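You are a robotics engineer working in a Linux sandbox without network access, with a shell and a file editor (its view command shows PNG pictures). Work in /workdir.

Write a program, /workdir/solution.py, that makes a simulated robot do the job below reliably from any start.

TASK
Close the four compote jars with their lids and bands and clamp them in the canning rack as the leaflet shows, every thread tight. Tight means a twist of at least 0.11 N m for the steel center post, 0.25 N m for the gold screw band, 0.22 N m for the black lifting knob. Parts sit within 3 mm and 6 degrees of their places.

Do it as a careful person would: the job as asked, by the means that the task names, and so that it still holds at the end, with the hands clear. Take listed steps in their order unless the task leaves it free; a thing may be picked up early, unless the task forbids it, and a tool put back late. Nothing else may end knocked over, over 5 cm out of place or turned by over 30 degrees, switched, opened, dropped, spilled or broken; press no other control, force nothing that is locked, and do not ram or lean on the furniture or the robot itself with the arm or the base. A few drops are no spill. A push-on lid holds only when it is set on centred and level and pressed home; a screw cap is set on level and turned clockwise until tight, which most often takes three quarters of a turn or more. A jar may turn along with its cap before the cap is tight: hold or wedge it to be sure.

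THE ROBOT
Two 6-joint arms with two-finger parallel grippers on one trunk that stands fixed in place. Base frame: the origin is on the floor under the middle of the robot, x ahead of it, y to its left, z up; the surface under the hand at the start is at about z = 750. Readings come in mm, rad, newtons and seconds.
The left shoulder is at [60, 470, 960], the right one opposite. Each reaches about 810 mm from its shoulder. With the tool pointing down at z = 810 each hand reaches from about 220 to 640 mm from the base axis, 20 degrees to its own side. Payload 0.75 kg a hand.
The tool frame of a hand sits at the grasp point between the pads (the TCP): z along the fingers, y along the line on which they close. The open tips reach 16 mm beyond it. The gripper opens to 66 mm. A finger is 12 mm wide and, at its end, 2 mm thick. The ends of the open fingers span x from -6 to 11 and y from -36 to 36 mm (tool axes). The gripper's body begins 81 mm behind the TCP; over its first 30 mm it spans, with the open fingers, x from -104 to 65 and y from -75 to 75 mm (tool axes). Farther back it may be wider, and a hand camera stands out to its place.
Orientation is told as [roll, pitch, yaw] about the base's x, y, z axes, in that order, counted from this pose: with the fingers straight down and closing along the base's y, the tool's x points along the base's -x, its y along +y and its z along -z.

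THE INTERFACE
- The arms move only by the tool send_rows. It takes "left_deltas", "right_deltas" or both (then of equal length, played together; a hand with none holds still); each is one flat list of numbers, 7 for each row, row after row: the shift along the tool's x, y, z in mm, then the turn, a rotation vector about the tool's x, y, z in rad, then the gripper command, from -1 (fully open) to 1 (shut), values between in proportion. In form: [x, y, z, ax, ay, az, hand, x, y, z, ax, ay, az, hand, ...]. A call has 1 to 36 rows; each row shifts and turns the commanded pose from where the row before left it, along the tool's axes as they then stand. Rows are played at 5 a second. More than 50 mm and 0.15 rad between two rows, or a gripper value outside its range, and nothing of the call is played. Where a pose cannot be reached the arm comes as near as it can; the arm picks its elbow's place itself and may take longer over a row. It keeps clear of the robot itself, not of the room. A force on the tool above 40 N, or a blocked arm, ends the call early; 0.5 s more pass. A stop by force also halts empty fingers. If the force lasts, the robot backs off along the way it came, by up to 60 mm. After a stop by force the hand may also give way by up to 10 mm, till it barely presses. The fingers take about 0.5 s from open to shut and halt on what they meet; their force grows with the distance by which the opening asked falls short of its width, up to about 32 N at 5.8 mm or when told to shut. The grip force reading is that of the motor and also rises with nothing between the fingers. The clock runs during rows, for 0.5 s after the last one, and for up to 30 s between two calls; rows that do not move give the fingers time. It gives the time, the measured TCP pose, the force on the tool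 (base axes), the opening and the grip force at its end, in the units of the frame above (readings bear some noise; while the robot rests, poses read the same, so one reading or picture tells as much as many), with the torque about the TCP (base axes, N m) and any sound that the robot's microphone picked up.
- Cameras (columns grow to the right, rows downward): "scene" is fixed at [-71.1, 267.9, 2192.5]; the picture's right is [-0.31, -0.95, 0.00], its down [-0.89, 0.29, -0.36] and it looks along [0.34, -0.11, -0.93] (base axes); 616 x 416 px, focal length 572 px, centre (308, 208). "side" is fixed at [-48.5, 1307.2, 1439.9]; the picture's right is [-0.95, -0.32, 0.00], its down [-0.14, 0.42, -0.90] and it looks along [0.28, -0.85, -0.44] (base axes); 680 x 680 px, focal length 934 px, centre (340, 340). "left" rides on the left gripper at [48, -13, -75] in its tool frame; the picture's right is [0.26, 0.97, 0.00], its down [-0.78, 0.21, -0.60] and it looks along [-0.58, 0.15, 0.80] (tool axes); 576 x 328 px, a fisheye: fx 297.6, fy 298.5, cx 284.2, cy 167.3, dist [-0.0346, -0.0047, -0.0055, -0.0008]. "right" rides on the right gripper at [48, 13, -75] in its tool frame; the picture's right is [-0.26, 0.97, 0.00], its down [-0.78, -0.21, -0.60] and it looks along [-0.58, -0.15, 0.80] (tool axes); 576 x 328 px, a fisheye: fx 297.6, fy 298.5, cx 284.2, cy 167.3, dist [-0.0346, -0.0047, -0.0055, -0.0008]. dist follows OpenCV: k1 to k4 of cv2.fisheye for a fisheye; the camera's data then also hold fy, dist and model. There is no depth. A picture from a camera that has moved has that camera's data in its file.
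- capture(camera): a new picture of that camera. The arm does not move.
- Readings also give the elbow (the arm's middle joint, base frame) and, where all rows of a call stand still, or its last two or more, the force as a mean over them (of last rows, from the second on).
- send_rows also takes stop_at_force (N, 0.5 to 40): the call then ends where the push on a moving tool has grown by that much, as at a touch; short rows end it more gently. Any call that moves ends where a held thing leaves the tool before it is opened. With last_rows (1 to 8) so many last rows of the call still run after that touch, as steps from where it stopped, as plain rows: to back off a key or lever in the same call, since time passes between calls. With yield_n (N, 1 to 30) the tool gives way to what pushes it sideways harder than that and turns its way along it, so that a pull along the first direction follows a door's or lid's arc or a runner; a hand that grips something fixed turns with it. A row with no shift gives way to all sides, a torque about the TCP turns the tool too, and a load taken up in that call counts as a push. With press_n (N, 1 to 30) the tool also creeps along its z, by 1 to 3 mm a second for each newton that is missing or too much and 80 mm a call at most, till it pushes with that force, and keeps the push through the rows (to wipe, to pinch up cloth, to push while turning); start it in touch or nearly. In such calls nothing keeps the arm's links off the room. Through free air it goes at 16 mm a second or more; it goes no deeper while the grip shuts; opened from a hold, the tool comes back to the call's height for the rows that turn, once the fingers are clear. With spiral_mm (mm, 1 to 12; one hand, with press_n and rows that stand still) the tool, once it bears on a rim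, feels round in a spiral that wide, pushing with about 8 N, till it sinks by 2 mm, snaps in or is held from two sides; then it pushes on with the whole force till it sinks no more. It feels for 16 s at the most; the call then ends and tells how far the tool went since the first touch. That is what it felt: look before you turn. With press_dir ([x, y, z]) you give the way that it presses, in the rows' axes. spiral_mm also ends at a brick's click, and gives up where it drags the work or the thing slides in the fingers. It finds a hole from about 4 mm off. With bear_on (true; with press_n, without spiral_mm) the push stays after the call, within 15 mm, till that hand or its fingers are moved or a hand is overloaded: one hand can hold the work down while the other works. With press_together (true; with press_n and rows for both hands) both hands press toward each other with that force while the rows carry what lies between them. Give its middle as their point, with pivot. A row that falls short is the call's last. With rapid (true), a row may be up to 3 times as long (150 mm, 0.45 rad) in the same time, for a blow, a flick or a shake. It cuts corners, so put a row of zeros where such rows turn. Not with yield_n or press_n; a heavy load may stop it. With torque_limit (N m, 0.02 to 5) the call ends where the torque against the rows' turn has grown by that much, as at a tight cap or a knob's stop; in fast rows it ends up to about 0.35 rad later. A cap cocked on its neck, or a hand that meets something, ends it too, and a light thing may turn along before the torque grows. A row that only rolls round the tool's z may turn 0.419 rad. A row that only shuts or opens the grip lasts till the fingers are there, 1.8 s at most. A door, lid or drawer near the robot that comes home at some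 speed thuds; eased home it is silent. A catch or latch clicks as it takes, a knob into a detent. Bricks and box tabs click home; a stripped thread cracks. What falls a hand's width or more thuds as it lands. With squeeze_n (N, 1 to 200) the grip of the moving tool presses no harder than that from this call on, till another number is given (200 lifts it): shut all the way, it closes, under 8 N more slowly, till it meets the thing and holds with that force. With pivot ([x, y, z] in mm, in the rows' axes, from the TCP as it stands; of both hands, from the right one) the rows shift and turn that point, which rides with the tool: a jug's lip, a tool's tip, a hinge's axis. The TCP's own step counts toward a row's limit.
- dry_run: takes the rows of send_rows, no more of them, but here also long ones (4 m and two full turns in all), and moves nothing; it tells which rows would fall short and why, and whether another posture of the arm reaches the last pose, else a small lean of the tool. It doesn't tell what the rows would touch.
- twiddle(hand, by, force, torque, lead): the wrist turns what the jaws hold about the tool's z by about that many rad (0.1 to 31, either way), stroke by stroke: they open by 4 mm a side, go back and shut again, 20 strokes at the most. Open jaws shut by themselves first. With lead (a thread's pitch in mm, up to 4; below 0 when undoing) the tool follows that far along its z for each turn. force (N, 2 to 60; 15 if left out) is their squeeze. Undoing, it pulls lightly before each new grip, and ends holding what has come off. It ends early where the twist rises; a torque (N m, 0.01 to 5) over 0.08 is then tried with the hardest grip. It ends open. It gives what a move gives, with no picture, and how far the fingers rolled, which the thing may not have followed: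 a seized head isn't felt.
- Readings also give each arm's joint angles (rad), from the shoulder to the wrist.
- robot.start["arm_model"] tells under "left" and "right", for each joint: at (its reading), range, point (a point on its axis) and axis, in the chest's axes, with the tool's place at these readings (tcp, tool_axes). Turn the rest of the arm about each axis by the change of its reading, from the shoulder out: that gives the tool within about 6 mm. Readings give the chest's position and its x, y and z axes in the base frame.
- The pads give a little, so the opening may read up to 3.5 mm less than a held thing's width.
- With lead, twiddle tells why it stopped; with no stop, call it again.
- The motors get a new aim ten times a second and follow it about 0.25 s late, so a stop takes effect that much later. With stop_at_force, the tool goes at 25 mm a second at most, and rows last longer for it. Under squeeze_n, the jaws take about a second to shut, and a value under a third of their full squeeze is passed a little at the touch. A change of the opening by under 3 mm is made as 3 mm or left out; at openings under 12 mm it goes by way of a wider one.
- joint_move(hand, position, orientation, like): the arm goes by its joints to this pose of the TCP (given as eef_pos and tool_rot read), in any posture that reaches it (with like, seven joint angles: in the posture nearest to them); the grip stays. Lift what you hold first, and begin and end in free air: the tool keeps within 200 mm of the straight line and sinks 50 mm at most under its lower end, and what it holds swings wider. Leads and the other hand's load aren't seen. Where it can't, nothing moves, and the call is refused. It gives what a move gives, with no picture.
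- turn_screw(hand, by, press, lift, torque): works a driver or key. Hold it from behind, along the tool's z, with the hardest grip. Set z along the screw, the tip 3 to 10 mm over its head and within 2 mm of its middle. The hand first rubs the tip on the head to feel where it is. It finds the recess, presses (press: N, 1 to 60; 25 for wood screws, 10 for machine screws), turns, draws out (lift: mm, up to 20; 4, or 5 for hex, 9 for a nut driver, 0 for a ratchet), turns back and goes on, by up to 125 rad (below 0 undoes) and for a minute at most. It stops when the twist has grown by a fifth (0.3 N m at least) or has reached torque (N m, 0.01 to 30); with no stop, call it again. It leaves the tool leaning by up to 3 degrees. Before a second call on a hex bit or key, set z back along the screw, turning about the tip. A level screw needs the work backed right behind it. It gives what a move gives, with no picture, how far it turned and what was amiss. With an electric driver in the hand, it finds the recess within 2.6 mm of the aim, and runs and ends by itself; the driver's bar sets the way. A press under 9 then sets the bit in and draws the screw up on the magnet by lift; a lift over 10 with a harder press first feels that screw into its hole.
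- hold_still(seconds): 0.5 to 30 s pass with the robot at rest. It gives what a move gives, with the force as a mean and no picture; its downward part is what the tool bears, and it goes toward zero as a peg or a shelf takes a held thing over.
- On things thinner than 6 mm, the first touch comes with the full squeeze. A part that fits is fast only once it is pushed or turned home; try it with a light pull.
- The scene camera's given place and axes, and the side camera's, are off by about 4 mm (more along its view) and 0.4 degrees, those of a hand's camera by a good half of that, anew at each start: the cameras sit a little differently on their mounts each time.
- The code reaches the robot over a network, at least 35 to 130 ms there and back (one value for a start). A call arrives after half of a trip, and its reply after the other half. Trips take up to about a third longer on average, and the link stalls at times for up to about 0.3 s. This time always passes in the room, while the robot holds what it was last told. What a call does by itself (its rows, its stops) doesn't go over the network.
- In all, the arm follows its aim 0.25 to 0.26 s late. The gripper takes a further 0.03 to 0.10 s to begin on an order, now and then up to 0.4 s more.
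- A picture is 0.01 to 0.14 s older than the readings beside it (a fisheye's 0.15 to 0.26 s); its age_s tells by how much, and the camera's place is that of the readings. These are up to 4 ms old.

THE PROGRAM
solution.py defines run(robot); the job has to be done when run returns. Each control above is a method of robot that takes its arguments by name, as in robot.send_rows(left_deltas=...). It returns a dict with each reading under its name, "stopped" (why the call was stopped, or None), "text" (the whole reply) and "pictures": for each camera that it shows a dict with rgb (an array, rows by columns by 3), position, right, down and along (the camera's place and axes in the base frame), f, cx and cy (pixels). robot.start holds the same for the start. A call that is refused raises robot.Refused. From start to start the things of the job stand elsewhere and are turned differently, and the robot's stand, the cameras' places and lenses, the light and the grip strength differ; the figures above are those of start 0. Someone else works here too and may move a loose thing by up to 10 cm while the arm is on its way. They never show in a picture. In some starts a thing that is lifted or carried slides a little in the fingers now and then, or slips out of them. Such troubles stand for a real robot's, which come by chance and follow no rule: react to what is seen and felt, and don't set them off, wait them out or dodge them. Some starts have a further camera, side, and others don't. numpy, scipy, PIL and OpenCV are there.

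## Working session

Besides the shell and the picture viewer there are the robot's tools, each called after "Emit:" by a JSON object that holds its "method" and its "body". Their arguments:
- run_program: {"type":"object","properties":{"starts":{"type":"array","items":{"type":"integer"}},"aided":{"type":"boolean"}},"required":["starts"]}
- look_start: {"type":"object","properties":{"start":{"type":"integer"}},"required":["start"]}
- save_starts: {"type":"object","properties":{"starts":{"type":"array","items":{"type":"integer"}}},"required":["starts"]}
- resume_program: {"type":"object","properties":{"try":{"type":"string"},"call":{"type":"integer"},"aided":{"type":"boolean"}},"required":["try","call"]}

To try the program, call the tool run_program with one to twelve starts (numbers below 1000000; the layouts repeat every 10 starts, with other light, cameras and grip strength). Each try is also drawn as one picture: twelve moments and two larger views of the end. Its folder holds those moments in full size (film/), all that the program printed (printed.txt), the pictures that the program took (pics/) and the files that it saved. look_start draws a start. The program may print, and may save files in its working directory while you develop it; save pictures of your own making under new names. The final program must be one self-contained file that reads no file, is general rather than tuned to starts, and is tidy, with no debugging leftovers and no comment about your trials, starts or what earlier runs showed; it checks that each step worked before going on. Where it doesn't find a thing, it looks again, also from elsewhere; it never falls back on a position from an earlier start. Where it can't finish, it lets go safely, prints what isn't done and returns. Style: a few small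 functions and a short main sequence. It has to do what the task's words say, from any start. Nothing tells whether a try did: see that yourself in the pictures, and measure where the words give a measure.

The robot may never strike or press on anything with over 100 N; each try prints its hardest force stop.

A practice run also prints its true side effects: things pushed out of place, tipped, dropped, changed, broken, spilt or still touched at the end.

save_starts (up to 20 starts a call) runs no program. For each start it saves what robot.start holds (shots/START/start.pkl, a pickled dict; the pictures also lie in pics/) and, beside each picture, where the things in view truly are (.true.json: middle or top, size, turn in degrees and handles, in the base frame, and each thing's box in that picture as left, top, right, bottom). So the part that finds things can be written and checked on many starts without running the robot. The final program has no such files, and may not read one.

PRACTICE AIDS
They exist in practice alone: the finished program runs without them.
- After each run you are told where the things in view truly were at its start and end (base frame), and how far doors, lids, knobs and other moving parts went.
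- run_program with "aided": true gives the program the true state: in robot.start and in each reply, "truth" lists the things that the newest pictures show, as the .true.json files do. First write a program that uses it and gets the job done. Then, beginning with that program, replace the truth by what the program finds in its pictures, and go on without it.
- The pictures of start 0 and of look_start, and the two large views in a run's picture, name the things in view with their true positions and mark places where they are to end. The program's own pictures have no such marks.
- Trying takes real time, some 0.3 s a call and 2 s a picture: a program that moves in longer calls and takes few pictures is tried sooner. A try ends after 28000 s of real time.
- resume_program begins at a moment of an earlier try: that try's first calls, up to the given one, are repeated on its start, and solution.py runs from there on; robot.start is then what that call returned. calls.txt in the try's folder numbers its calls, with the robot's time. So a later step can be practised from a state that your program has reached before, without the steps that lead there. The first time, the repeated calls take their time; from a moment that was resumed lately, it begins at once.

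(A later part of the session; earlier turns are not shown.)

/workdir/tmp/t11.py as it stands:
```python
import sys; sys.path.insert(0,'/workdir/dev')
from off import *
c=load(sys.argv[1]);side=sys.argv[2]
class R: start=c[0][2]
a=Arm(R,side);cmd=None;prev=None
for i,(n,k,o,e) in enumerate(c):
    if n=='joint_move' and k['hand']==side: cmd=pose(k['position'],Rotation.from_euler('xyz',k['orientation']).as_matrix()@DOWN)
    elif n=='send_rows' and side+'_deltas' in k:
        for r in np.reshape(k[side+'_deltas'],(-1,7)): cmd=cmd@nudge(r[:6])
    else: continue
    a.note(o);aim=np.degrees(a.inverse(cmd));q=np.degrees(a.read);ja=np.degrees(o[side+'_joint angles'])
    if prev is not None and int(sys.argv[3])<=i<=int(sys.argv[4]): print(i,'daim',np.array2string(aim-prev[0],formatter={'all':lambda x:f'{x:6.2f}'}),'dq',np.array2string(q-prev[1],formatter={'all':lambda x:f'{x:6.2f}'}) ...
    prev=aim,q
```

```bash
cd /workdir; sed -n '/=== fit band/,$p' runs/010_start14/log.txt | grep -v -e survey -e travel -e ' again' | sed -e 's/ lag \[.* \([-0-9.]*\)\] p/ \1 p/' | cut -c1-110 | head -215
```

```text
[647] === fit band t=1162
[651]   upright band [455.3 -351.2 761.5] 0.96 143
[658]   gripped True 51.40 [-1.56 -0.18 21.2] [-0.90 -0.40 1.80]
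[658]   span (np.float64(-0.4000000000000079), np.float64(1.5499999999999852)) room 3.04
[660]   held [-1.32 -0.33 0.20 -0.63 0.06 -0.00] 0.79 97 at [-0.20 0.02 21.0] gap 51.40
[660]   rack [-0.38 -1.62 -0.34 -0.31 0.10 0.70] 0.58 179 at [459.3 -149.9 760.5] [-0.04 -0.09 4.83]
[667]   lined up True [-0.74 -0.66 24.7 -0.02 0.19 0.18]
[668]   held [-0.03 0.02 0.02 0.21 0.07 -0.00] 0.84 102 at [-0.18 0.05 21.0] gap 51.40
[668]   rack [0.34 -0.14 0.40 0.01 0.01 -0.03] 0.54 152 at [459.6 -150.0 760.9] [-0.03 -0.09 4.80]
[672]   lined up True [0.11 -0.16 23.3 0.20 -0.01 -0.10]
[673]   enter 19.50 [-1.08 0.01 18.5 0.22 0.51 -0.07] [-2.60 -2.00 -0.20]
[674]   enter 17 [-1.55 0.03 16.5 0.25 0.72 -0.08] [-3.70 -2.30 0.80]
[675]   down [-0.43 -0.02 9.58 0.25 0.72 -0.04] [-1.80 -1.40 1.10]
[676]   down [-0.86 0.14 9.20 0.04 -0.15 -0.09] [4.10 3.40 -0.20]
[677]   press [-0.97 0.09 9.10 0.04 -0.13 -0.10] [2.20 1.20 10.1]
[679]   held [0.42 0.03 0.03 0.22 -1.91 -0.00] 0.81 99 at [-0.60 -0.03 20.9] gap 51.40
[679]   rack [-0.06 -0.15 -0.29 -0.05 0.00 0.00] 0.45 127 at [459.6 -150.2 760.6] [-0.08 -0.09 4.80]
[693]   lined up False [-0.26 -0.34 23.2 -0.20 0.16 -0.11]
[694]   enter 19.50 [0.17 0.15 18.9 -0.01 0.18 -0.17] [-1.90 0.00 -0.80]
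[695]   enter 17 [-0.43 0.26 15.6 0.07 0.49 0.23] [-2.60 -3.30 -1.10]
[696]   down [-0.20 0.18 9.80 -0.19 0.74 0.29] [-6.30 -3.10 1.10]
[697]   down [-0.91 0.28 9.59 -0.29 0.09 0.19] [6.70 5.90 0.40]
[698]   press [-0.64 -0.03 9.09 -0.59 -0.06 0.25] [-1.90 -0.70 10.7]
[700]   held [0.01 0.05 0.21 0.35 0.06 -0.00] 0.80 97 at [-0.61 0.02 20.7] gap 51.40
[700]   rack [0.10 0.28 -0.01 0.11 0.04 0.01] 0.53 152 at [459.7 -149.9 760.6] [0.03 -0.04 4.82]
[705]   lined up True [0.02 0.20 22.5 0.25 0.15 0.13]
[706]   enter 19.50 [0.08 0.14 21.7 0.23 0.16 -0.13] [-0.10 -0.20 0.50]
[707]   enter 17 [-1.67 0.56 16.0 0.35 0.87 -0.12] [-4.40 -2.20 -0.80]
[708]   down [-1.50 0.44 10.1 0.38 1.06 -0.13] [-2.00 -1.40 -0.20]
[709]   down [-2.19 0.69 9.74 0.23 0.08 -0.11] [3.90 4.00 -0.40]
[710]   press [-2.25 1.20 9.24 0.20 -0.02 -0.03] [5.90 4.80 12.8]
[712]   held [-0.02 -0.03 0.29 -0.24 -0.22 -0.00] 0.81 99 at [-0.56 -0.01 20.4] gap 51.40
[712]   rack [-0.30 0.28 -0.14 -0.00 -0.04 -0.05] 0.50 141 at [459.4 -149.6 760.5] [0.03 -0.09 4.77]
[719]   lined up True [0.25 0.26 22.5 0.12 -0.15 0.14]
[720]   enter 19.50 [-0.52 -0.74 21.4 0.02 0.14 -0.24] [-5.60 -4.60 0.30]
[721]   enter 17 [-1.28 -0.70 17.4 0.21 0.49 -0.04] [-3.00 -3.30 -1.30]
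[722]   down [-1.33 -1.04 10.0 0.29 0.88 0.12] [-5.20 -4.40 -0.60]
[723]   down [-1.06 -0.91 9.93 0.23 0.85 -0.16] [-4.70 -3.70 5.90]
[724]   press [-1.56 -0.57 9.53 0.13 0.73 -0.24] [-1.70 -1.60 8.50]
[726]   held [0.13 -0.05 0.17 -0.15 -0.84 -0.00] 0.83 102 at [-0.67 -0.09 20.3] gap 51.40
[726]   rack [0.46 0.29 0.65 0.07 -0.18 1.02] 0.41 122 at [459.8 -149.3 761.1] [0.11 -0.26 5.79]
[727]   lined up True [-0.26 0.06 24.0 0.08 -0.06 0.23]
[728]   enter 19.50 [0.33 -0.70 20.9 0.04 -0.22 -0.22] [-0.10 -0.20 0.00]
[729]   enter 17 [-0.44 -1.25 16.5 -0.00 0.15 -0.14] [-3.50 -2.90 -1.40]
[730]   down [0.08 -1.21 9.70 0.16 0.20 -0.02] [-1.70 -1.60 -0.90]
[731]   down [0.52 -1.48 8.81 0.15 0.12 -0.07] [-4.20 -2.20 4.90]
[732]   press [0.27 -1.20 8.63 0.22 0.03 -0.05] [-0.40 -0.50 8.50]
[733]   press [0.15 -1.25 8.68 0.23 0.14 -0.06] [5.50 3.70 10.0]
[735]   held [0.02 -0.04 0.05 -0.21 0.03 0.00] 0.84 103 at [-0.67 -0.14 20.2] gap 51.40
[735]   rack [-0.56 -0.48 -0.19 -0.11 0.27 -1.05] 0.49 139 at [459.3 -149.9 760.9] [-0.01 0.00 4.73]
[736]   lined up True [0.45 0.12 23.9 -0.15 -0.32 0.34]
[737]   enter 19.50 [0.38 0.50 19.5 -0.10 -0.08 0.29] [-1.90 -1.30 -1.00]
[738]   enter 17 [0.21 0.64 16.8 -0.07 0.15 0.07] [-1.70 -0.60 -0.20]
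[739]   down [0.00 0.95 9.54 0.06 0.46 -0.10] [-4.20 -2.80 -0.50]
[740]   down [0.36 0.91 9.31 0.02 0.39 -0.09] [-4.50 -1.40 5.90]
[741]   press [0.25 1.04 9.05 0.02 0.21 -0.09] [4.80 3.70 12.7]
[743]   held [0.06 -0.06 0.16 -0.17 -0.42 -0.00] 0.81 100 at [-0.70 -0.20 20.1] gap 51.40
[743]   rack [-0.21 -0.01 -0.45 -0.04 0.02 0.11] 0.50 149 at [459.1 -149.9 760.5] [-0.06 0.02 4.85]
[749]   lined up True [-0.05 -0.28 22.9 0.03 0.23 0.06]
[750]   enter 19.50 [-0.46 -1.06 22.1 0.14 0.25 -0.06] [-3.60 -2.10 1.80]
[751]   enter 17 [-0.41 -1.16 21.4 0.24 0.28 -0.10] [1.80 1.40 -0.10]
[752]   down [-0.57 -0.26 16.1 0.30 0.55 0.16] [-4.80 -3.10 -1.90]
[753]   down [0.23 -0.22 13.3 0.28 0.46 0.11] [-2.20 -1.20 -0.30]
[754]   down [0.51 -0.40 10.8 0.30 0.34 0.07] [-0.60 -1.10 1.90]
[755]   down [0.71 -0.53 10.9 0.31 0.48 0.07] [-7.10 -6.50 2.20]
[756]   press [-0.39 -0.74 9.82 0.39 0.46 -0.13] [2.00 -0.50 12.3]
[758]   held [-0.21 0.00 0.18 0.16 0.45 -0.00] 0.77 95 at [-0.49 -0.14 19.9] gap 51.40
[758]   rack [0.50 0.50 0.94 0.07 -0.12 1.04] 0.46 131 at [459.5 -149.3 761.4] [0.01 -0.09 5.89]
[772]   lined up False [-1.05 -1.83 21.2 -0.28 -0.03 0.03]
[773]   enter 19.50 [-0.59 -2.51 15.9 -0.16 0.05 -0.26] [-2.30 -2.20 -1.70]
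[774]   enter 17 [-0.56 -2.62 16.0 -0.16 0.03 -0.19] [2.00 0.30 -4.20]
[775]   down [0.07 -2.74 8.81 -0.05 0.03 -0.31] [-5.20 -5.30 2.80]
[776]   press [-0.33 -2.87 8.48 -0.09 0.23 -0.24] [-3.60 -3.00 7.60]
[777]     roll -0.30 0.04 0.69 p [512.7 -143.7 843.8]
[778]     roll -0.09 0.05 0.45 p [512.5 -143.6 843.7]
[779]     roll 0.10 0.07 0.71 p [512.6 -143.5 843.3]
[780]     roll 0.30 0.06 0.59 p [512.4 -143.2 843.4]
[781]     roll 0.50 0.05 0.64 p [512.4 -142.8 843.2]
[782]     roll 0.70 0.08 0.62 p [512.3 -142.7 842.9]
[783]     roll 0.90 0.02 0.84 p [512.3 -142.4 842.7]
[784]     roll 1.10 0.06 0.74 p [512.5 -142.3 842.7]
[785]     roll 1.30 0.06 0.68 p [513.0 -142.6 842.6]
[786]     roll 1.50 0.02 0.75 p [513.4 -143.1 842.3]
[787]     roll 1.71 0.05 0.48 p [513.4 -143.1 842.2]
[787]   stroke 0 False [-0.32 -0.54 6.85 -8.25 0.68 -125.4] 51.50 None
[788]   pull 4.49 [8.50 5.60 -4.80]
[792]   rack [0.00 -0.01 -1.19 -0.07 -0.20 -0.24] 0.44 105 at [459.5 -149.4 760.2] [-0.04 -0.30 5.65]
[792]   sighted band [-0.90 1.73 5.76 -0.59 0.11 0.00] 0.83 120
[799]   gripped True 51.40 [0.30 -0.14 23.0] [2.20 2.30 0.00]
[801]     roll -0.21 0.03 0.53 p [511.6 -146.3 845.1]
[802]     roll -0.01 0.05 0.55 p [511.7 -146.5 845.0]
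[803]     roll 0.19 0.06 0.51 p [511.8 -146.6 844.9]
[804]     roll 0.39 0.04 0.45 p [511.7 -146.6 844.8]
[805]     roll 0.59 0.05 0.46 p [511.7 -146.7 844.5]
[806]     roll 0.80 0.06 0.27 p [511.6 -147.0 844.4]
[807]     roll 0.99 0.02 0.54 p [511.6 -147.1 844.2]
[808]     roll 1.19 0.03 0.38 p [511.5 -147.1 844.1]
[809]     roll 1.39 0.06 0.44 p [511.6 -147.2 843.7]
[810]     roll 1.59 0.06 0.60 p [511.6 -147.2 843.4]
[810]   stroke 1 False [-1.21 2.69 5.96 0.09 -0.47 -114.0] 51.40 None
[814]   rack [-0.42 -0.52 0.98 0.10 0.21 -1.28] 0.49 128 at [459.2 -149.9 761.2] [0.05 -0.08 4.36]
[814]   sighted band [0.26 0.74 4.06 -0.05 -0.08 -0.00] 0.86 128
[819]   gripped True 52.50 [1.40 0.26 22.1] [1.00 0.20 -0.60]
[821]     roll -0.18 0.07 0.54 p [512.6 -145.7 842.9]
[822]     roll 0.02 0.05 0.59 p [512.8 -145.8 842.7]
[823]     roll 0.22 0.02 0.42 p [512.7 -146.1 842.7]
[824]     roll 0.42 0.02 0.58 p [512.8 -146.3 842.6]
[825]     roll 0.61 0.06 0.86 p [513.0 -146.6 842.3]
[826]     roll 0.82 0.02 0.54 p [513.0 -146.8 842.1]
[827]     roll 1.02 0.09 0.78 p [513.0 -146.9 842.1]
[828]     roll 1.22 0.01 0.51 p [513.0 -147.2 841.8]
[829]     roll 1.42 0.07 0.39 p [512.6 -147.3 841.7]
[830]     roll 1.62 0.06 0.32 p [512.5 -147.4 841.7]
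[830]   stroke 2 False [0.04 0.23 4.25 -0.13 -0.83 -114.4] 52.30 None
[834]   rack [0.25 -0.19 0.06 -0.07 -0.02 0.17] 0.52 120 at [459.4 -150.1 761.3] [-0.02 -0.11 4.54]
[834]   sighted band [-0.20 0.20 2.90 -0.15 -0.27 -0.00] 0.80 117
[844]   gripped True 52.80 [0.76 -0.42 23.5] [2.70 1.20 0.40]
[846]     roll -0.21 0.05 0.37 p [512.6 -145.4 843.2]
[847]     roll -0.02 0.02 0.76 p [512.8 -145.5 842.9]
[848]     roll 0.19 0.03 0.61 p [512.9 -145.5 842.9]
[849]     roll 0.39 0.06 0.48 p [512.9 -145.6 842.8]
[850]     roll 0.59 0.05 0.25 p [513.0 -145.6 842.6]
[851]     roll 0.79 0.08 0.30 p [513.0 -145.7 842.4]
[852]     roll 0.99 0.02 0.55 p [512.9 -145.9 842.3]
[853]     roll 1.19 0.02 0.71 p [512.7 -146.2 842.2]
[854]     roll 1.37 0.24 1.44 p [512.8 -146.2 842.2]
[855]     roll 1.41 0.37 2.61 p [512.9 -146.3 842.3]
[856]     roll 1.47 0.38 2.73 p [512.5 -146.1 841.9]
[857]     roll 1.54 0.33 2.29 p [512.1 -145.8 841.4]
[858]     roll 1.62 0.17 1.13 p [511.5 -145.0 841.0]
[859]     roll 1.64 0.42 3.05 p [512.2 -145.8 841.0]
[860]     roll 1.71 0.42 2.73 p [513.4 -149.2 841.1]
[860]   stroke 3 True [-2.06 2.01 2.26 0.52 0.89 -121.4] 51.70 None
[864]   rack [-0.50 -0.03 -1.36 0.05 -0.10 -0.51] 0.45 281 at [458.9 -150.2 759.9] [0.03 -0.21 4.03]
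[864]   sighted band [0.27 0.38 4.84 -0.00 0.82 0.00] 0.68 101
[864] === fit band t=1699
[868]   upright band [451.9 -271.0 761.3] 0.95 142
[875]   gripped True 51.50 [0.06 -0.15 20.9] [-2.50 -0.70 4.50]
[875]   span (np.float64(-1.8500000000000028), np.float64(0.09999999999999032)) room 4.95
[877]   held [0.21 0.37 -0.12 0.15 -0.17 -0.00] 0.67 83 at [-0.37 -0.06 21.1] gap 51.50
[877]   rack [0.95 0.97 2.17 0.34 0.39 -0.06] 0.48 164 at [459.8 -149.1 762.1] [0.36 0.19 3.96]
[883]   lined up True [1.05 -0.50 26.2 -0.36 -0.20 0.05]
[884]   held [-0.07 -0.02 0.08 -0.00 0.17 0.00] 0.73 90 at [-0.31 -0.01 21.0] gap 51.50
[884]   rack [-0.06 0.07 0.36 -0.45 -0.27 0.30] 0.49 147 at [459.7 -149.1 762.4] [-0.08 -0.09 4.27]
[898]   lined up False [-0.65 -0.88 23.7 0.21 0.06 -0.03]
[899]   enter 19.50 [0.36 -0.82 21.5 0.12 -0.28 -0.06] [1.70 0.80 1.00]
[900]   enter 17 [0.94 -0.79 19.8 0.19 -0.38 -0.06] [-2.40 -1.80 1.00]
[901]   down [2.03 -1.99 19.6 -0.05 -0.61 -0.07] [-2.20 -2.30 4.00]
[902]   press [1.65 -2.06 19.1 -0.04 -0.60 -0.12] [-0.40 0.20 6.20]
[904]   held [0.04 0.09 -0.04 0.16 -0.03 -0.00] 0.80 99 at [-0.41 0.01 21.0] gap 51.50
[904]   rack [0.03 -0.25 0.08 -0.02 0.01 0.01] 0.48 146 at [459.8 -149.3 762.5] [-0.11 -0.08 4.27]
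[904]   lined up True [0.19 -0.18 24.8 0.26 0.04 -0.05]
[905]   enter 19.50 [0.93 -1.62 23.3 -0.10 -0.07 -0.10] [-0.80 -0.30 0.70]
[906]   enter 17 [1.04 -0.28 18.4 0.45 0.08 -0.17] [-3.50 -4.20 -0.60]
[907]   down [1.58 -1.44 14.9 -0.28 -0.36 0.16] [4.60 4.20 -0.30]
[908]   down [0.23 -0.38 8.82 0.18 0.13 0.14] [-0.90 -2.00 -0.10]
[909]   press [0.14 -0.14 7.53 0.26 0.19 -0.04] [-2.30 -1.90 4.10]
[910]   press [0.16 -0.25 7.42 0.26 0.19 -0.04] [-1.50 -1.50 4.30]
[911]     roll -1.69 0.03 0.35 p [456.1 -95.8 844.7]
[912]     roll -1.48 0.06 0.29 p [456.0 -95.9 844.6]
[913]     roll -1.29 0.05 0.36 p [455.7 -95.9 844.4]
[914]     roll -1.09 0.03 0.34 p [455.6 -95.9 844.4]
[915]     roll -0.88 0.11 0.18 p [455.4 -95.7 844.5]
[916]     roll -0.82 0.06 0.22 p [455.3 -95.7 844.6]
[917]     roll -0.63 0.07 0.39 p [455.1 -95.6 844.5]
[918]     roll -0.43 0.07 0.46 p [455.0 -95.2 844.4]
[919]     roll -0.22 0.08 0.12 p [454.9 -95.1 844.3]
[920]     roll -0.02 0.08 0.20 p [454.8 -95.0 844.3]
[921]     roll 0.18 0.05 0.29 p [454.7 -94.8 844.3]
[921]   stroke 0 False [0.99 0.51 6.89 -2.38 -1.16 -117.4] 51.50 None
[922]   pull 4.86 [5.70 5.00 -3.30]
[926]   rack [-0.07 0.19 -0.08 -0.12 0.19 -0.03] 0.51 134 at [459.7 -149.1 762.4] [-0.24 0.11 4.23]
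[926]   sighted band [0.28 0.54 4.55 -0.43 0.11 0.00] 0.73 108
[930]   gripped True 52.50 [-0.12 -0.26 20.9] [-1.90 -0.20 0.40]
[932]     roll -1.66 0.06 0.35 p [456.5 -96.0 843.3]
[933]     roll -1.46 0.06 0.30 p [456.7 -95.9 843.0]
[934]     roll -1.26 0.03 0.36 p [456.8 -96.0 842.9]
[935]     roll -1.06 0.03 0.44 p [456.8 -96.0 842.9]
[936]     roll -0.86 0.04 0.37 p [456.9 -96.0 842.6]
[937]     roll -0.66 0.05 0.38 p [456.8 -96.1 842.4]
[938]     roll -0.46 0.04 0.44 p [456.6 -96.2 842.0]
[939]     roll -0.26 0.05 0.28 p [456.4 -96.2 841.9]
[940]     roll -0.06 0.04 0.34 p [456.3 -96.1 841.8]
[941]     roll 0.14 0.07 0.39 p [456.1 -96.0 841.8]
[941]   stroke 1 False [0.29 0.53 4.63 1.27 0.32 -114.1] 52.30 None
[945]   rack [0.69 -0.02 -0.99 0.13 -0.38 0.50] 0.54 128 at [460.4 -149.1 761.4] [-0.09 -0.27 4.74]
[945]   sighted band [-0.39 0.60 4.23 -0.25 -0.06 -0.00] 0.70 102
[951]   gripped True 52.90 [1.04 0.24 23.3] [1.20 0.90 0.30]
[953]     roll -1.68 0.05 0.54 p [455.6 -95.3 844.5]
[954]     roll -1.47 0.06 0.26 p [455.7 -95.2 844.4]
[955]     roll -1.27 0.06 0.25 p [455.7 -95.0 844.3]
[956]     roll -1.07 0.02 0.36 p [455.9 -95.2 844.2]
[957]     roll -0.87 0.06 0.45 p [456.0 -95.1 844.1]
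[958]     roll -0.67 0.07 0.32 p [456.0 -95.3 844.1]
[959]     roll -0.47 0.04 0.27 p [456.2 -95.4 843.9]
[960]     roll -0.27 0.07 0.42 p [456.4 -95.4 843.6]
[961]     roll -0.07 0.06 0.37 p [456.7 -95.7 843.3]
[962]     roll 0.13 0.03 0.15 p [456.8 -95.6 843.2]
[962]   stroke 2 False [-0.17 0.42 4.51 -0.23 0.41 -114.4] 52.90 None
[966]   rack [-0.11 0.24 0.02 0.04 0.04 0.08] 0.51 127 at [460.3 -148.9 761.5] [-0.05 -0.23 4.82]
[966]   sighted band [-0.24 0.55 2.92 -0.18 -0.18 -0.00] 0.69 101
[968]   gripped True 52.90 [0.51 -0.48 22.7] [0.20 -0.30 0.60]
[970]     roll -1.66 0.01 0.48 p [455.3 -95.9 842.8]
[971]     roll -1.46 0.05 0.35 p [455.3 -96.0 842.7]
[972]     roll -1.26 0.05 0.42 p [455.3 -95.9 842.7]
[973]     roll -1.06 0.04 0.29 p [455.4 -95.9 842.5]
[974]     roll -0.87 0.04 0.53 p [455.2 -96.0 842.4]
[975]     roll -0.66 0.04 0.27 p [455.3 -96.1 842.4]
[976]     roll -0.46 0.08 0.39 p [455.2 -96.1 842.2]
[977]     roll -0.26 0.03 0.45 p [455.3 -96.3 842.3]
[978]     roll -0.06 0.07 0.40 p [455.2 -96.4 842.2]
[979]     roll 0.14 0.06 0.22 p [453.8 -97.0 841.4]
[979]   stroke 3 False [2.52 -1.03 3.33 0.28 -0.60 -114.3] 51.70 None
[983]   rack [-0.46 -0.29 -0.21 -0.06 -0.08 0.29] 0.49 118 at [459.8 -149.2 761.2] [-0.11 -0.31 5.12]
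[983]   sighted band [-0.28 0.39 1.59 -0.59 -0.12 -0.00] 0.67 94
```

```bash
cd /workdir; python3 tmp/t11.py 010_start1 left 277 295; echo; python3 tmp/t11.py 010_start1 left 315 332;  echo; python3 tmp/t11.py 010_start14 right 884 902
```

```text
278 daim [  0.00   0.35  -0.00  -0.26  -0.24   0.05] dq [  0.01   0.10   0.13  -0.03  -0.61  -0.03] lag [ 0.16 -0.49 -0.33 -0.17 -0.18  0.02] q2 47.9
279 daim [  0.00   0.19   0.00  -0.12   0.41   0.09] dq [ -0.01   0.32   0.06   0.00   0.16   0.11] lag [ 0.17 -0.63 -0.39 -0.30  0.07 -0.00] q2 48.0
280 daim [  0.00  -2.69   0.00  -0.10   0.04  -0.16] dq [  0.10  -0.96   0.48  -0.09  -0.09   0.08] lag [ 0.07 -2.35 -0.87 -0.31  0.20 -0.24] q2 48.5
281 daim [ -0.32   2.98  -0.44   0.60   0.94  -0.27] dq [  0.01   0.59  -0.04   0.53   0.71  -0.04] lag [-0.27  0.03 -1.27 -0.24  0.43 -0.47] q2 48.4
282 daim [ -0.21   0.66  -1.36  -0.36   0.23  -0.23] dq [ -0.31   0.87  -1.21  -0.14   0.41  -0.35] lag [-0.17 -0.18 -1.42 -0.47  0.26 -0.35] q2 47.2
283 daim [  0.00  -2.46   0.00   0.31  -0.75   0.00] dq [ -0.01   0.12  -1.85  -0.00   0.35  -0.07] lag [-0.16 -2.76  0.43 -0.15 -0.84 -0.28] q2 45.4
284 daim [ -0.00  -0.33   1.96   0.10  -0.53   0.31] dq [ -0.00  -0.41   1.75   0.03  -0.87   0.18] lag [-0.16 -2.68  0.64 -0.08 -0.50 -0.15] q2 47.1
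285 daim [  0.00   0.00  -0.00   0.09   1.10  -0.35] dq [ -0.04  -0.17   0.67   0.09   0.72   0.01] lag [-0.12 -2.51 -0.03 -0.08 -0.12 -0.51] q2 47.8
286 daim [ -0.00  -0.28   0.00   0.10  -1.39  -0.23] dq [ -0.00  -0.27   0.14   0.11  -1.38  -0.60] lag [-0.11 -2.52 -0.17 -0.09 -0.13 -0.14] q2 47.9
287 daim [  0.00   2.43  -0.00  -0.00   0.25   0.36] dq [  0.01   0.41   0.17   0.05  -0.08   0.42] lag [-0.12 -0.50 -0.34 -0.14  0.19 -0.21] q2 48.1
288 daim [ -0.00  -2.42   0.00  -0.40   0.17   0.02] dq [  0.06   0.06  -0.56  -0.39   0.56   0.06] lag [-0.18 -2.97  0.22 -0.15 -0.20 -0.24] q2 47.5
289 daim [ -0.00  -0.18  -0.00   0.24   0.10   0.00] dq [ -0.15  -0.03  -0.01   0.33   0.12  -0.19] lag [-0.03 -3.12  0.23 -0.24 -0.23 -0.06] q2 47.5
290 daim [  0.43  -0.14   0.00  -0.27  -0.00   0.15] dq [  0.43  -0.32  -0.01  -0.50   0.01   0.11] lag [-0.03 -2.94  0.24 -0.01 -0.23 -0.01] q2 47.5
291 daim [ -0.33   2.63  -0.00  -0.09   0.00   0.19] dq [ -0.16   0.54   0.03   0.01  -0.09   0.17] lag [-0.20 -0.85  0.21 -0.11 -0.14  0.01] q2 47.5
292 daim [  0.00  -0.00  -0.00   0.04  -0.21   0.08] dq [  0.01   0.02  -0.02  -0.01  -0.04   0.00] lag [-0.21 -0.87  0.23 -0.07 -0.31  0.09] q2 47.5
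293 daim [  0.00   0.28  -0.00  -0.00  -0.19   0.01] dq [ -0.01   0.36  -0.12   0.09  -0.20   0.10] lag [-0.20 -0.95  0.35 -0.16 -0.30 -0.01] q2 47.4
294 daim [  0.00   0.79  -0.00   0.11  -0.46   0.00] dq [  0.01   1.30  -0.83  -0.01   0.09   0.29] lag [-0.21 -1.45  1.18 -0.04 -0.84 -0.29] q2 46.6
295 daim [  0.00   1.15  -0.26  -0.00   0.00   0.00] dq [ -0.00   0.01   0.02   0.01  -0.09  -0.17] lag [-0.20 -0.31  0.90 -0.05 -0.75 -0.12] q2 46.6

316 daim [ -0.00   0.30  -0.00  -0.09  -0.33  -0.06] dq [ -0.14   0.18   0.22   0.06  -0.52  -0.18] lag [-0.05 -0.77  0.49 -0.19 -0.51 -0.01] q2 81.3
317 daim [  0.00  -0.00   0.00   0.27  -0.06  -0.19] dq [  0.00   0.00   0.05  -0.00  -0.07  -0.00] lag [-0.05 -0.77  0.44  0.08 -0.50 -0.19] q2 81.3
318 daim [  0.00  -0.00   0.00   0.13  -0.07  -0.18] dq [ -0.00   0.02   0.04   0.00  -0.02  -0.00] lag [-0.05 -0.79  0.40  0.21 -0.54 -0.38] q2 81.4
319 daim [  0.00   0.00   0.00   0.13  -0.12  -0.18] dq [ -0.01   0.04   0.04   0.38  -0.07  -0.10] lag [-0.04 -0.83  0.36 -0.05 -0.59 -0.45] q2 81.4
320 daim [  0.00  -0.33  -0.00  -0.37  -0.06  -0.11] dq [ -0.00  -0.01   0.26   0.00  -0.32  -0.41] lag [-0.04 -1.15  0.10 -0.42 -0.33 -0.15] q2 81.7
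321 daim [  0.00  -0.23   0.00  -0.22  -0.05   0.26] dq [  0.01   0.01  -0.04  -0.53   0.08   0.12] lag [-0.04 -1.38  0.14 -0.11 -0.47 -0.01] q2 81.6
322 daim [  0.00  -0.22   0.00   0.36  -0.09   0.18] dq [  0.01  -0.01   0.04   0.27  -0.15   0.10] lag [-0.05 -1.58  0.10 -0.02 -0.40  0.07] q2 81.7
323 daim [  0.00  -0.22   0.00   0.00  -0.00   0.11] dq [ -0.02   0.00   0.00   0.07  -0.00  -0.01] lag [-0.03 -1.80  0.10 -0.09 -0.40  0.20] q2 81.7
324 daim [ -0.00  -0.22   0.00  -0.00   0.00   0.08] dq [  0.02  -0.06   0.10  -0.10  -0.26   0.41] lag [-0.05 -1.97  0.00  0.00 -0.14 -0.13] q2 81.8
325 daim [ -0.00  -0.21   0.00  -0.00   0.19  -0.32] dq [  0.00  -0.01   0.06  -0.00  -0.05   0.00] lag [-0.05 -2.17 -0.06  0.01  0.10 -0.45] q2 81.8
326 daim [  0.00   0.00  -0.59   0.00   0.97  -0.29] dq [ -0.01  -0.01  -0.07  -0.00   0.68  -0.24] lag [-0.04 -2.16 -0.58  0.01  0.38 -0.51] q2 81.8
327 daim [  0.00  -0.20   0.00   0.03  -1.24  -0.08] dq [ -0.00  -0.01  -0.49   0.02  -0.38  -0.55] lag [-0.04 -2.35 -0.09  0.02 -0.48 -0.03] q2 81.3
328 daim [  0.00   0.00   0.00   0.04   1.44   0.37] dq [ -0.00  -0.06   0.01  -0.01   1.09   0.56] lag [-0.04 -2.29 -0.10  0.06 -0.13 -0.22] q2 81.3
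329 daim [  0.00   1.64  -0.00   0.05  -0.93   0.09] dq [  0.01   0.08   0.02   0.28  -0.90  -0.17] lag [-0.05 -0.73 -0.12 -0.17 -0.17  0.05] q2 81.3
330 daim [  0.00   0.49   0.00  -0.19  -0.05  -0.16] dq [ -0.10   0.62  -0.04   0.01  -0.02   0.00] lag [ 0.05 -0.86 -0.08 -0.37 -0.20 -0.12] q2 81.3
331 daim [  0.40   0.31  -0.00  -0.30  -0.17   0.27] dq [  0.24   0.29  -0.07  -0.49   0.03   0.10] lag [ 0.21 -0.84 -0.01 -0.17 -0.40  0.05] q2 81.2
332 daim [ -0.00   0.90  -0.00  -0.02  -0.58   0.02] dq [  0.01   0.81  -0.01  -0.08  -0.52   0.08] lag [ 0.20 -0.74  0.00 -0.11 -0.46 -0.01] q2 81.2

885 daim [  0.28   1.95  -0.00  -0.30  -0.06   0.00] dq [ -0.00   0.12   0.09  -0.18  -0.00  -0.17] lag [ 0.14 -0.12 -1.02 -0.01  0.47 -0.07] q2 58.7
886 daim [  0.19   0.13  -0.00  -0.12   0.06  -0.00] dq [  0.02   0.09  -0.03  -0.01  -0.02  -0.01] lag [ 0.31 -0.08 -0.99 -0.12  0.54 -0.06] q2 58.7
887 daim [  0.18   0.00  -0.00  -0.11   0.14   0.18] dq [  0.44   0.33   0.04  -0.51   0.31   0.12] lag [ 0.04 -0.41 -1.03  0.28  0.37  0.00] q2 58.7
888 daim [ -0.50  -1.84   0.00   0.31  -0.67   0.07] dq [ -0.41  -0.10  -0.07   0.11  -0.65   0.18] lag [-0.05 -2.15 -0.96  0.48  0.35 -0.11] q2 58.6
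889 daim [  0.00  -0.16  -0.00   0.65   0.49  -0.40] dq [  0.00  -0.38   0.10   0.99   0.47  -0.28] lag [-0.05 -1.93 -1.06  0.14  0.37 -0.23] q2 58.7
890 daim [ -0.00   2.02  -0.00  -0.20  -0.13  -0.06] dq [ -0.01   0.49  -0.00  -0.07   0.03  -0.01] lag [-0.04 -0.40 -1.06  0.01  0.22 -0.27] q2 58.7
891 daim [  0.00  -1.85   0.00  -0.25  -0.13  -0.06] dq [ -0.02  -0.12  -0.03  -0.33  -0.27   0.00] lag [-0.02 -2.12 -1.03  0.09  0.36 -0.34] q2 58.7
892 daim [ -0.00  -0.18  -0.00   0.18   0.19  -0.09] dq [  0.03  -0.19   0.01  -0.01   0.03   0.01] lag [-0.05 -2.11 -1.04  0.28  0.52 -0.44] q2 58.7
893 daim [  0.00   0.00  -0.00   0.07   0.14  -0.05] dq [  0.00  -0.03  -0.01  -0.00   0.02  -0.00] lag [-0.05 -2.07 -1.03  0.35  0.65 -0.49] q2 58.7
894 daim [ -0.00  -0.00   0.00   0.07   0.15  -0.06] dq [ -0.02  -0.04  -0.10   0.02   0.61  -0.41] lag [-0.03 -2.03 -0.94  0.40  0.19 -0.14] q2 58.6
895 daim [ -0.00   1.77  -0.00   0.10  -0.21   0.36] dq [  0.00   0.37  -0.28   0.21  -0.08   0.21] lag [-0.03 -0.63 -0.66  0.29  0.07  0.01] q2 58.3
896 daim [  0.00  -1.57   0.00  -0.32  -0.00   0.12] dq [  0.01  -0.00  -0.02   0.01  -0.03   0.22] lag [-0.04 -2.19 -0.64 -0.03  0.09 -0.08] q2 58.3
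897 daim [  0.00  -0.00   0.00  -0.14  -0.00  -0.14] dq [ -0.01  -0.05   0.02  -0.00  -0.01  -0.00] lag [-0.04 -2.14 -0.66 -0.18  0.10 -0.22] q2 58.3
898 daim [ -0.00   0.00  -0.00  -0.13   0.00  -0.09] dq [ -0.00  -0.03  -0.02  -0.41   0.00  -0.00] lag [-0.03 -2.11 -0.64  0.11  0.09 -0.31] q2 58.3
899 daim [ -0.00   1.90  -0.00   0.47  -0.21  -0.08] dq [  0.01   0.01   0.40   0.18  -0.71   0.01] lag [-0.04 -0.23 -1.04  0.39  0.59 -0.40] q2 58.7
900 daim [  0.00   0.06   0.00  -0.02  -0.56   0.02] dq [ -0.00   0.18  -0.00   0.12  -0.19  -0.02] lag [-0.04 -0.35 -1.04  0.26  0.22 -0.35] q2 58.7
901 daim [ -0.00   0.43  -0.00   0.00  -0.24   0.01] dq [ -0.00   0.09  -0.13  -0.01  -0.30   0.02] lag [-0.04 -0.01 -0.90  0.27  0.27 -0.36] q2 58.6
902 daim [  0.00  -0.09   0.35   0.00  -0.00   0.00] dq [ -0.04  -0.01   0.12   0.01  -0.10   0.01] lag [ 0.00 -0.09 -0.67  0.26  0.38 -0.37] q2 58.7
```

```bash
cd /workdir; ls; wc -l dev/*.py solution.py; cat solution.py
```

```text
dev
pics
runs
shots
solution.py
start0
tmp
   17 dev/dbg.py
    5 dev/fm.py
  176 dev/hand.py
  335 dev/job.py
   32 dev/kin.py
   19 dev/mont.py
  218 dev/motion.py
  132 dev/motion_old.py
   25 dev/off.py
   64 dev/parts.py
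   26 dev/rec.py
   12 dev/state.py
   76 dev/survey.py
   63 dev/vis.py
  209 dev/vision.py
   90 dev/xlib.py
   15 solution.py
 1514 total
import sys; sys.path.insert(0,'/workdir/dev')
from job import *; from rec import *; import dbg, traceback, state
def run(robot):
    robot=dbg.robot=Rec(robot)
    try: main(robot)
    except Exception: log(traceback.format_exc()); print(traceback.format_exc()[-300:])
def main(robot):
    job=Job(robot);job.prepare();state.save(job,robot,'prepared')
    job.bring_rack()
    for name in STEPS:
        for _ in range(KINDS[name].count):
            state.save(job,robot,name)
            job.fit(name)
    for h in job.hands: h.park(job.around())
    log('=== done')
```

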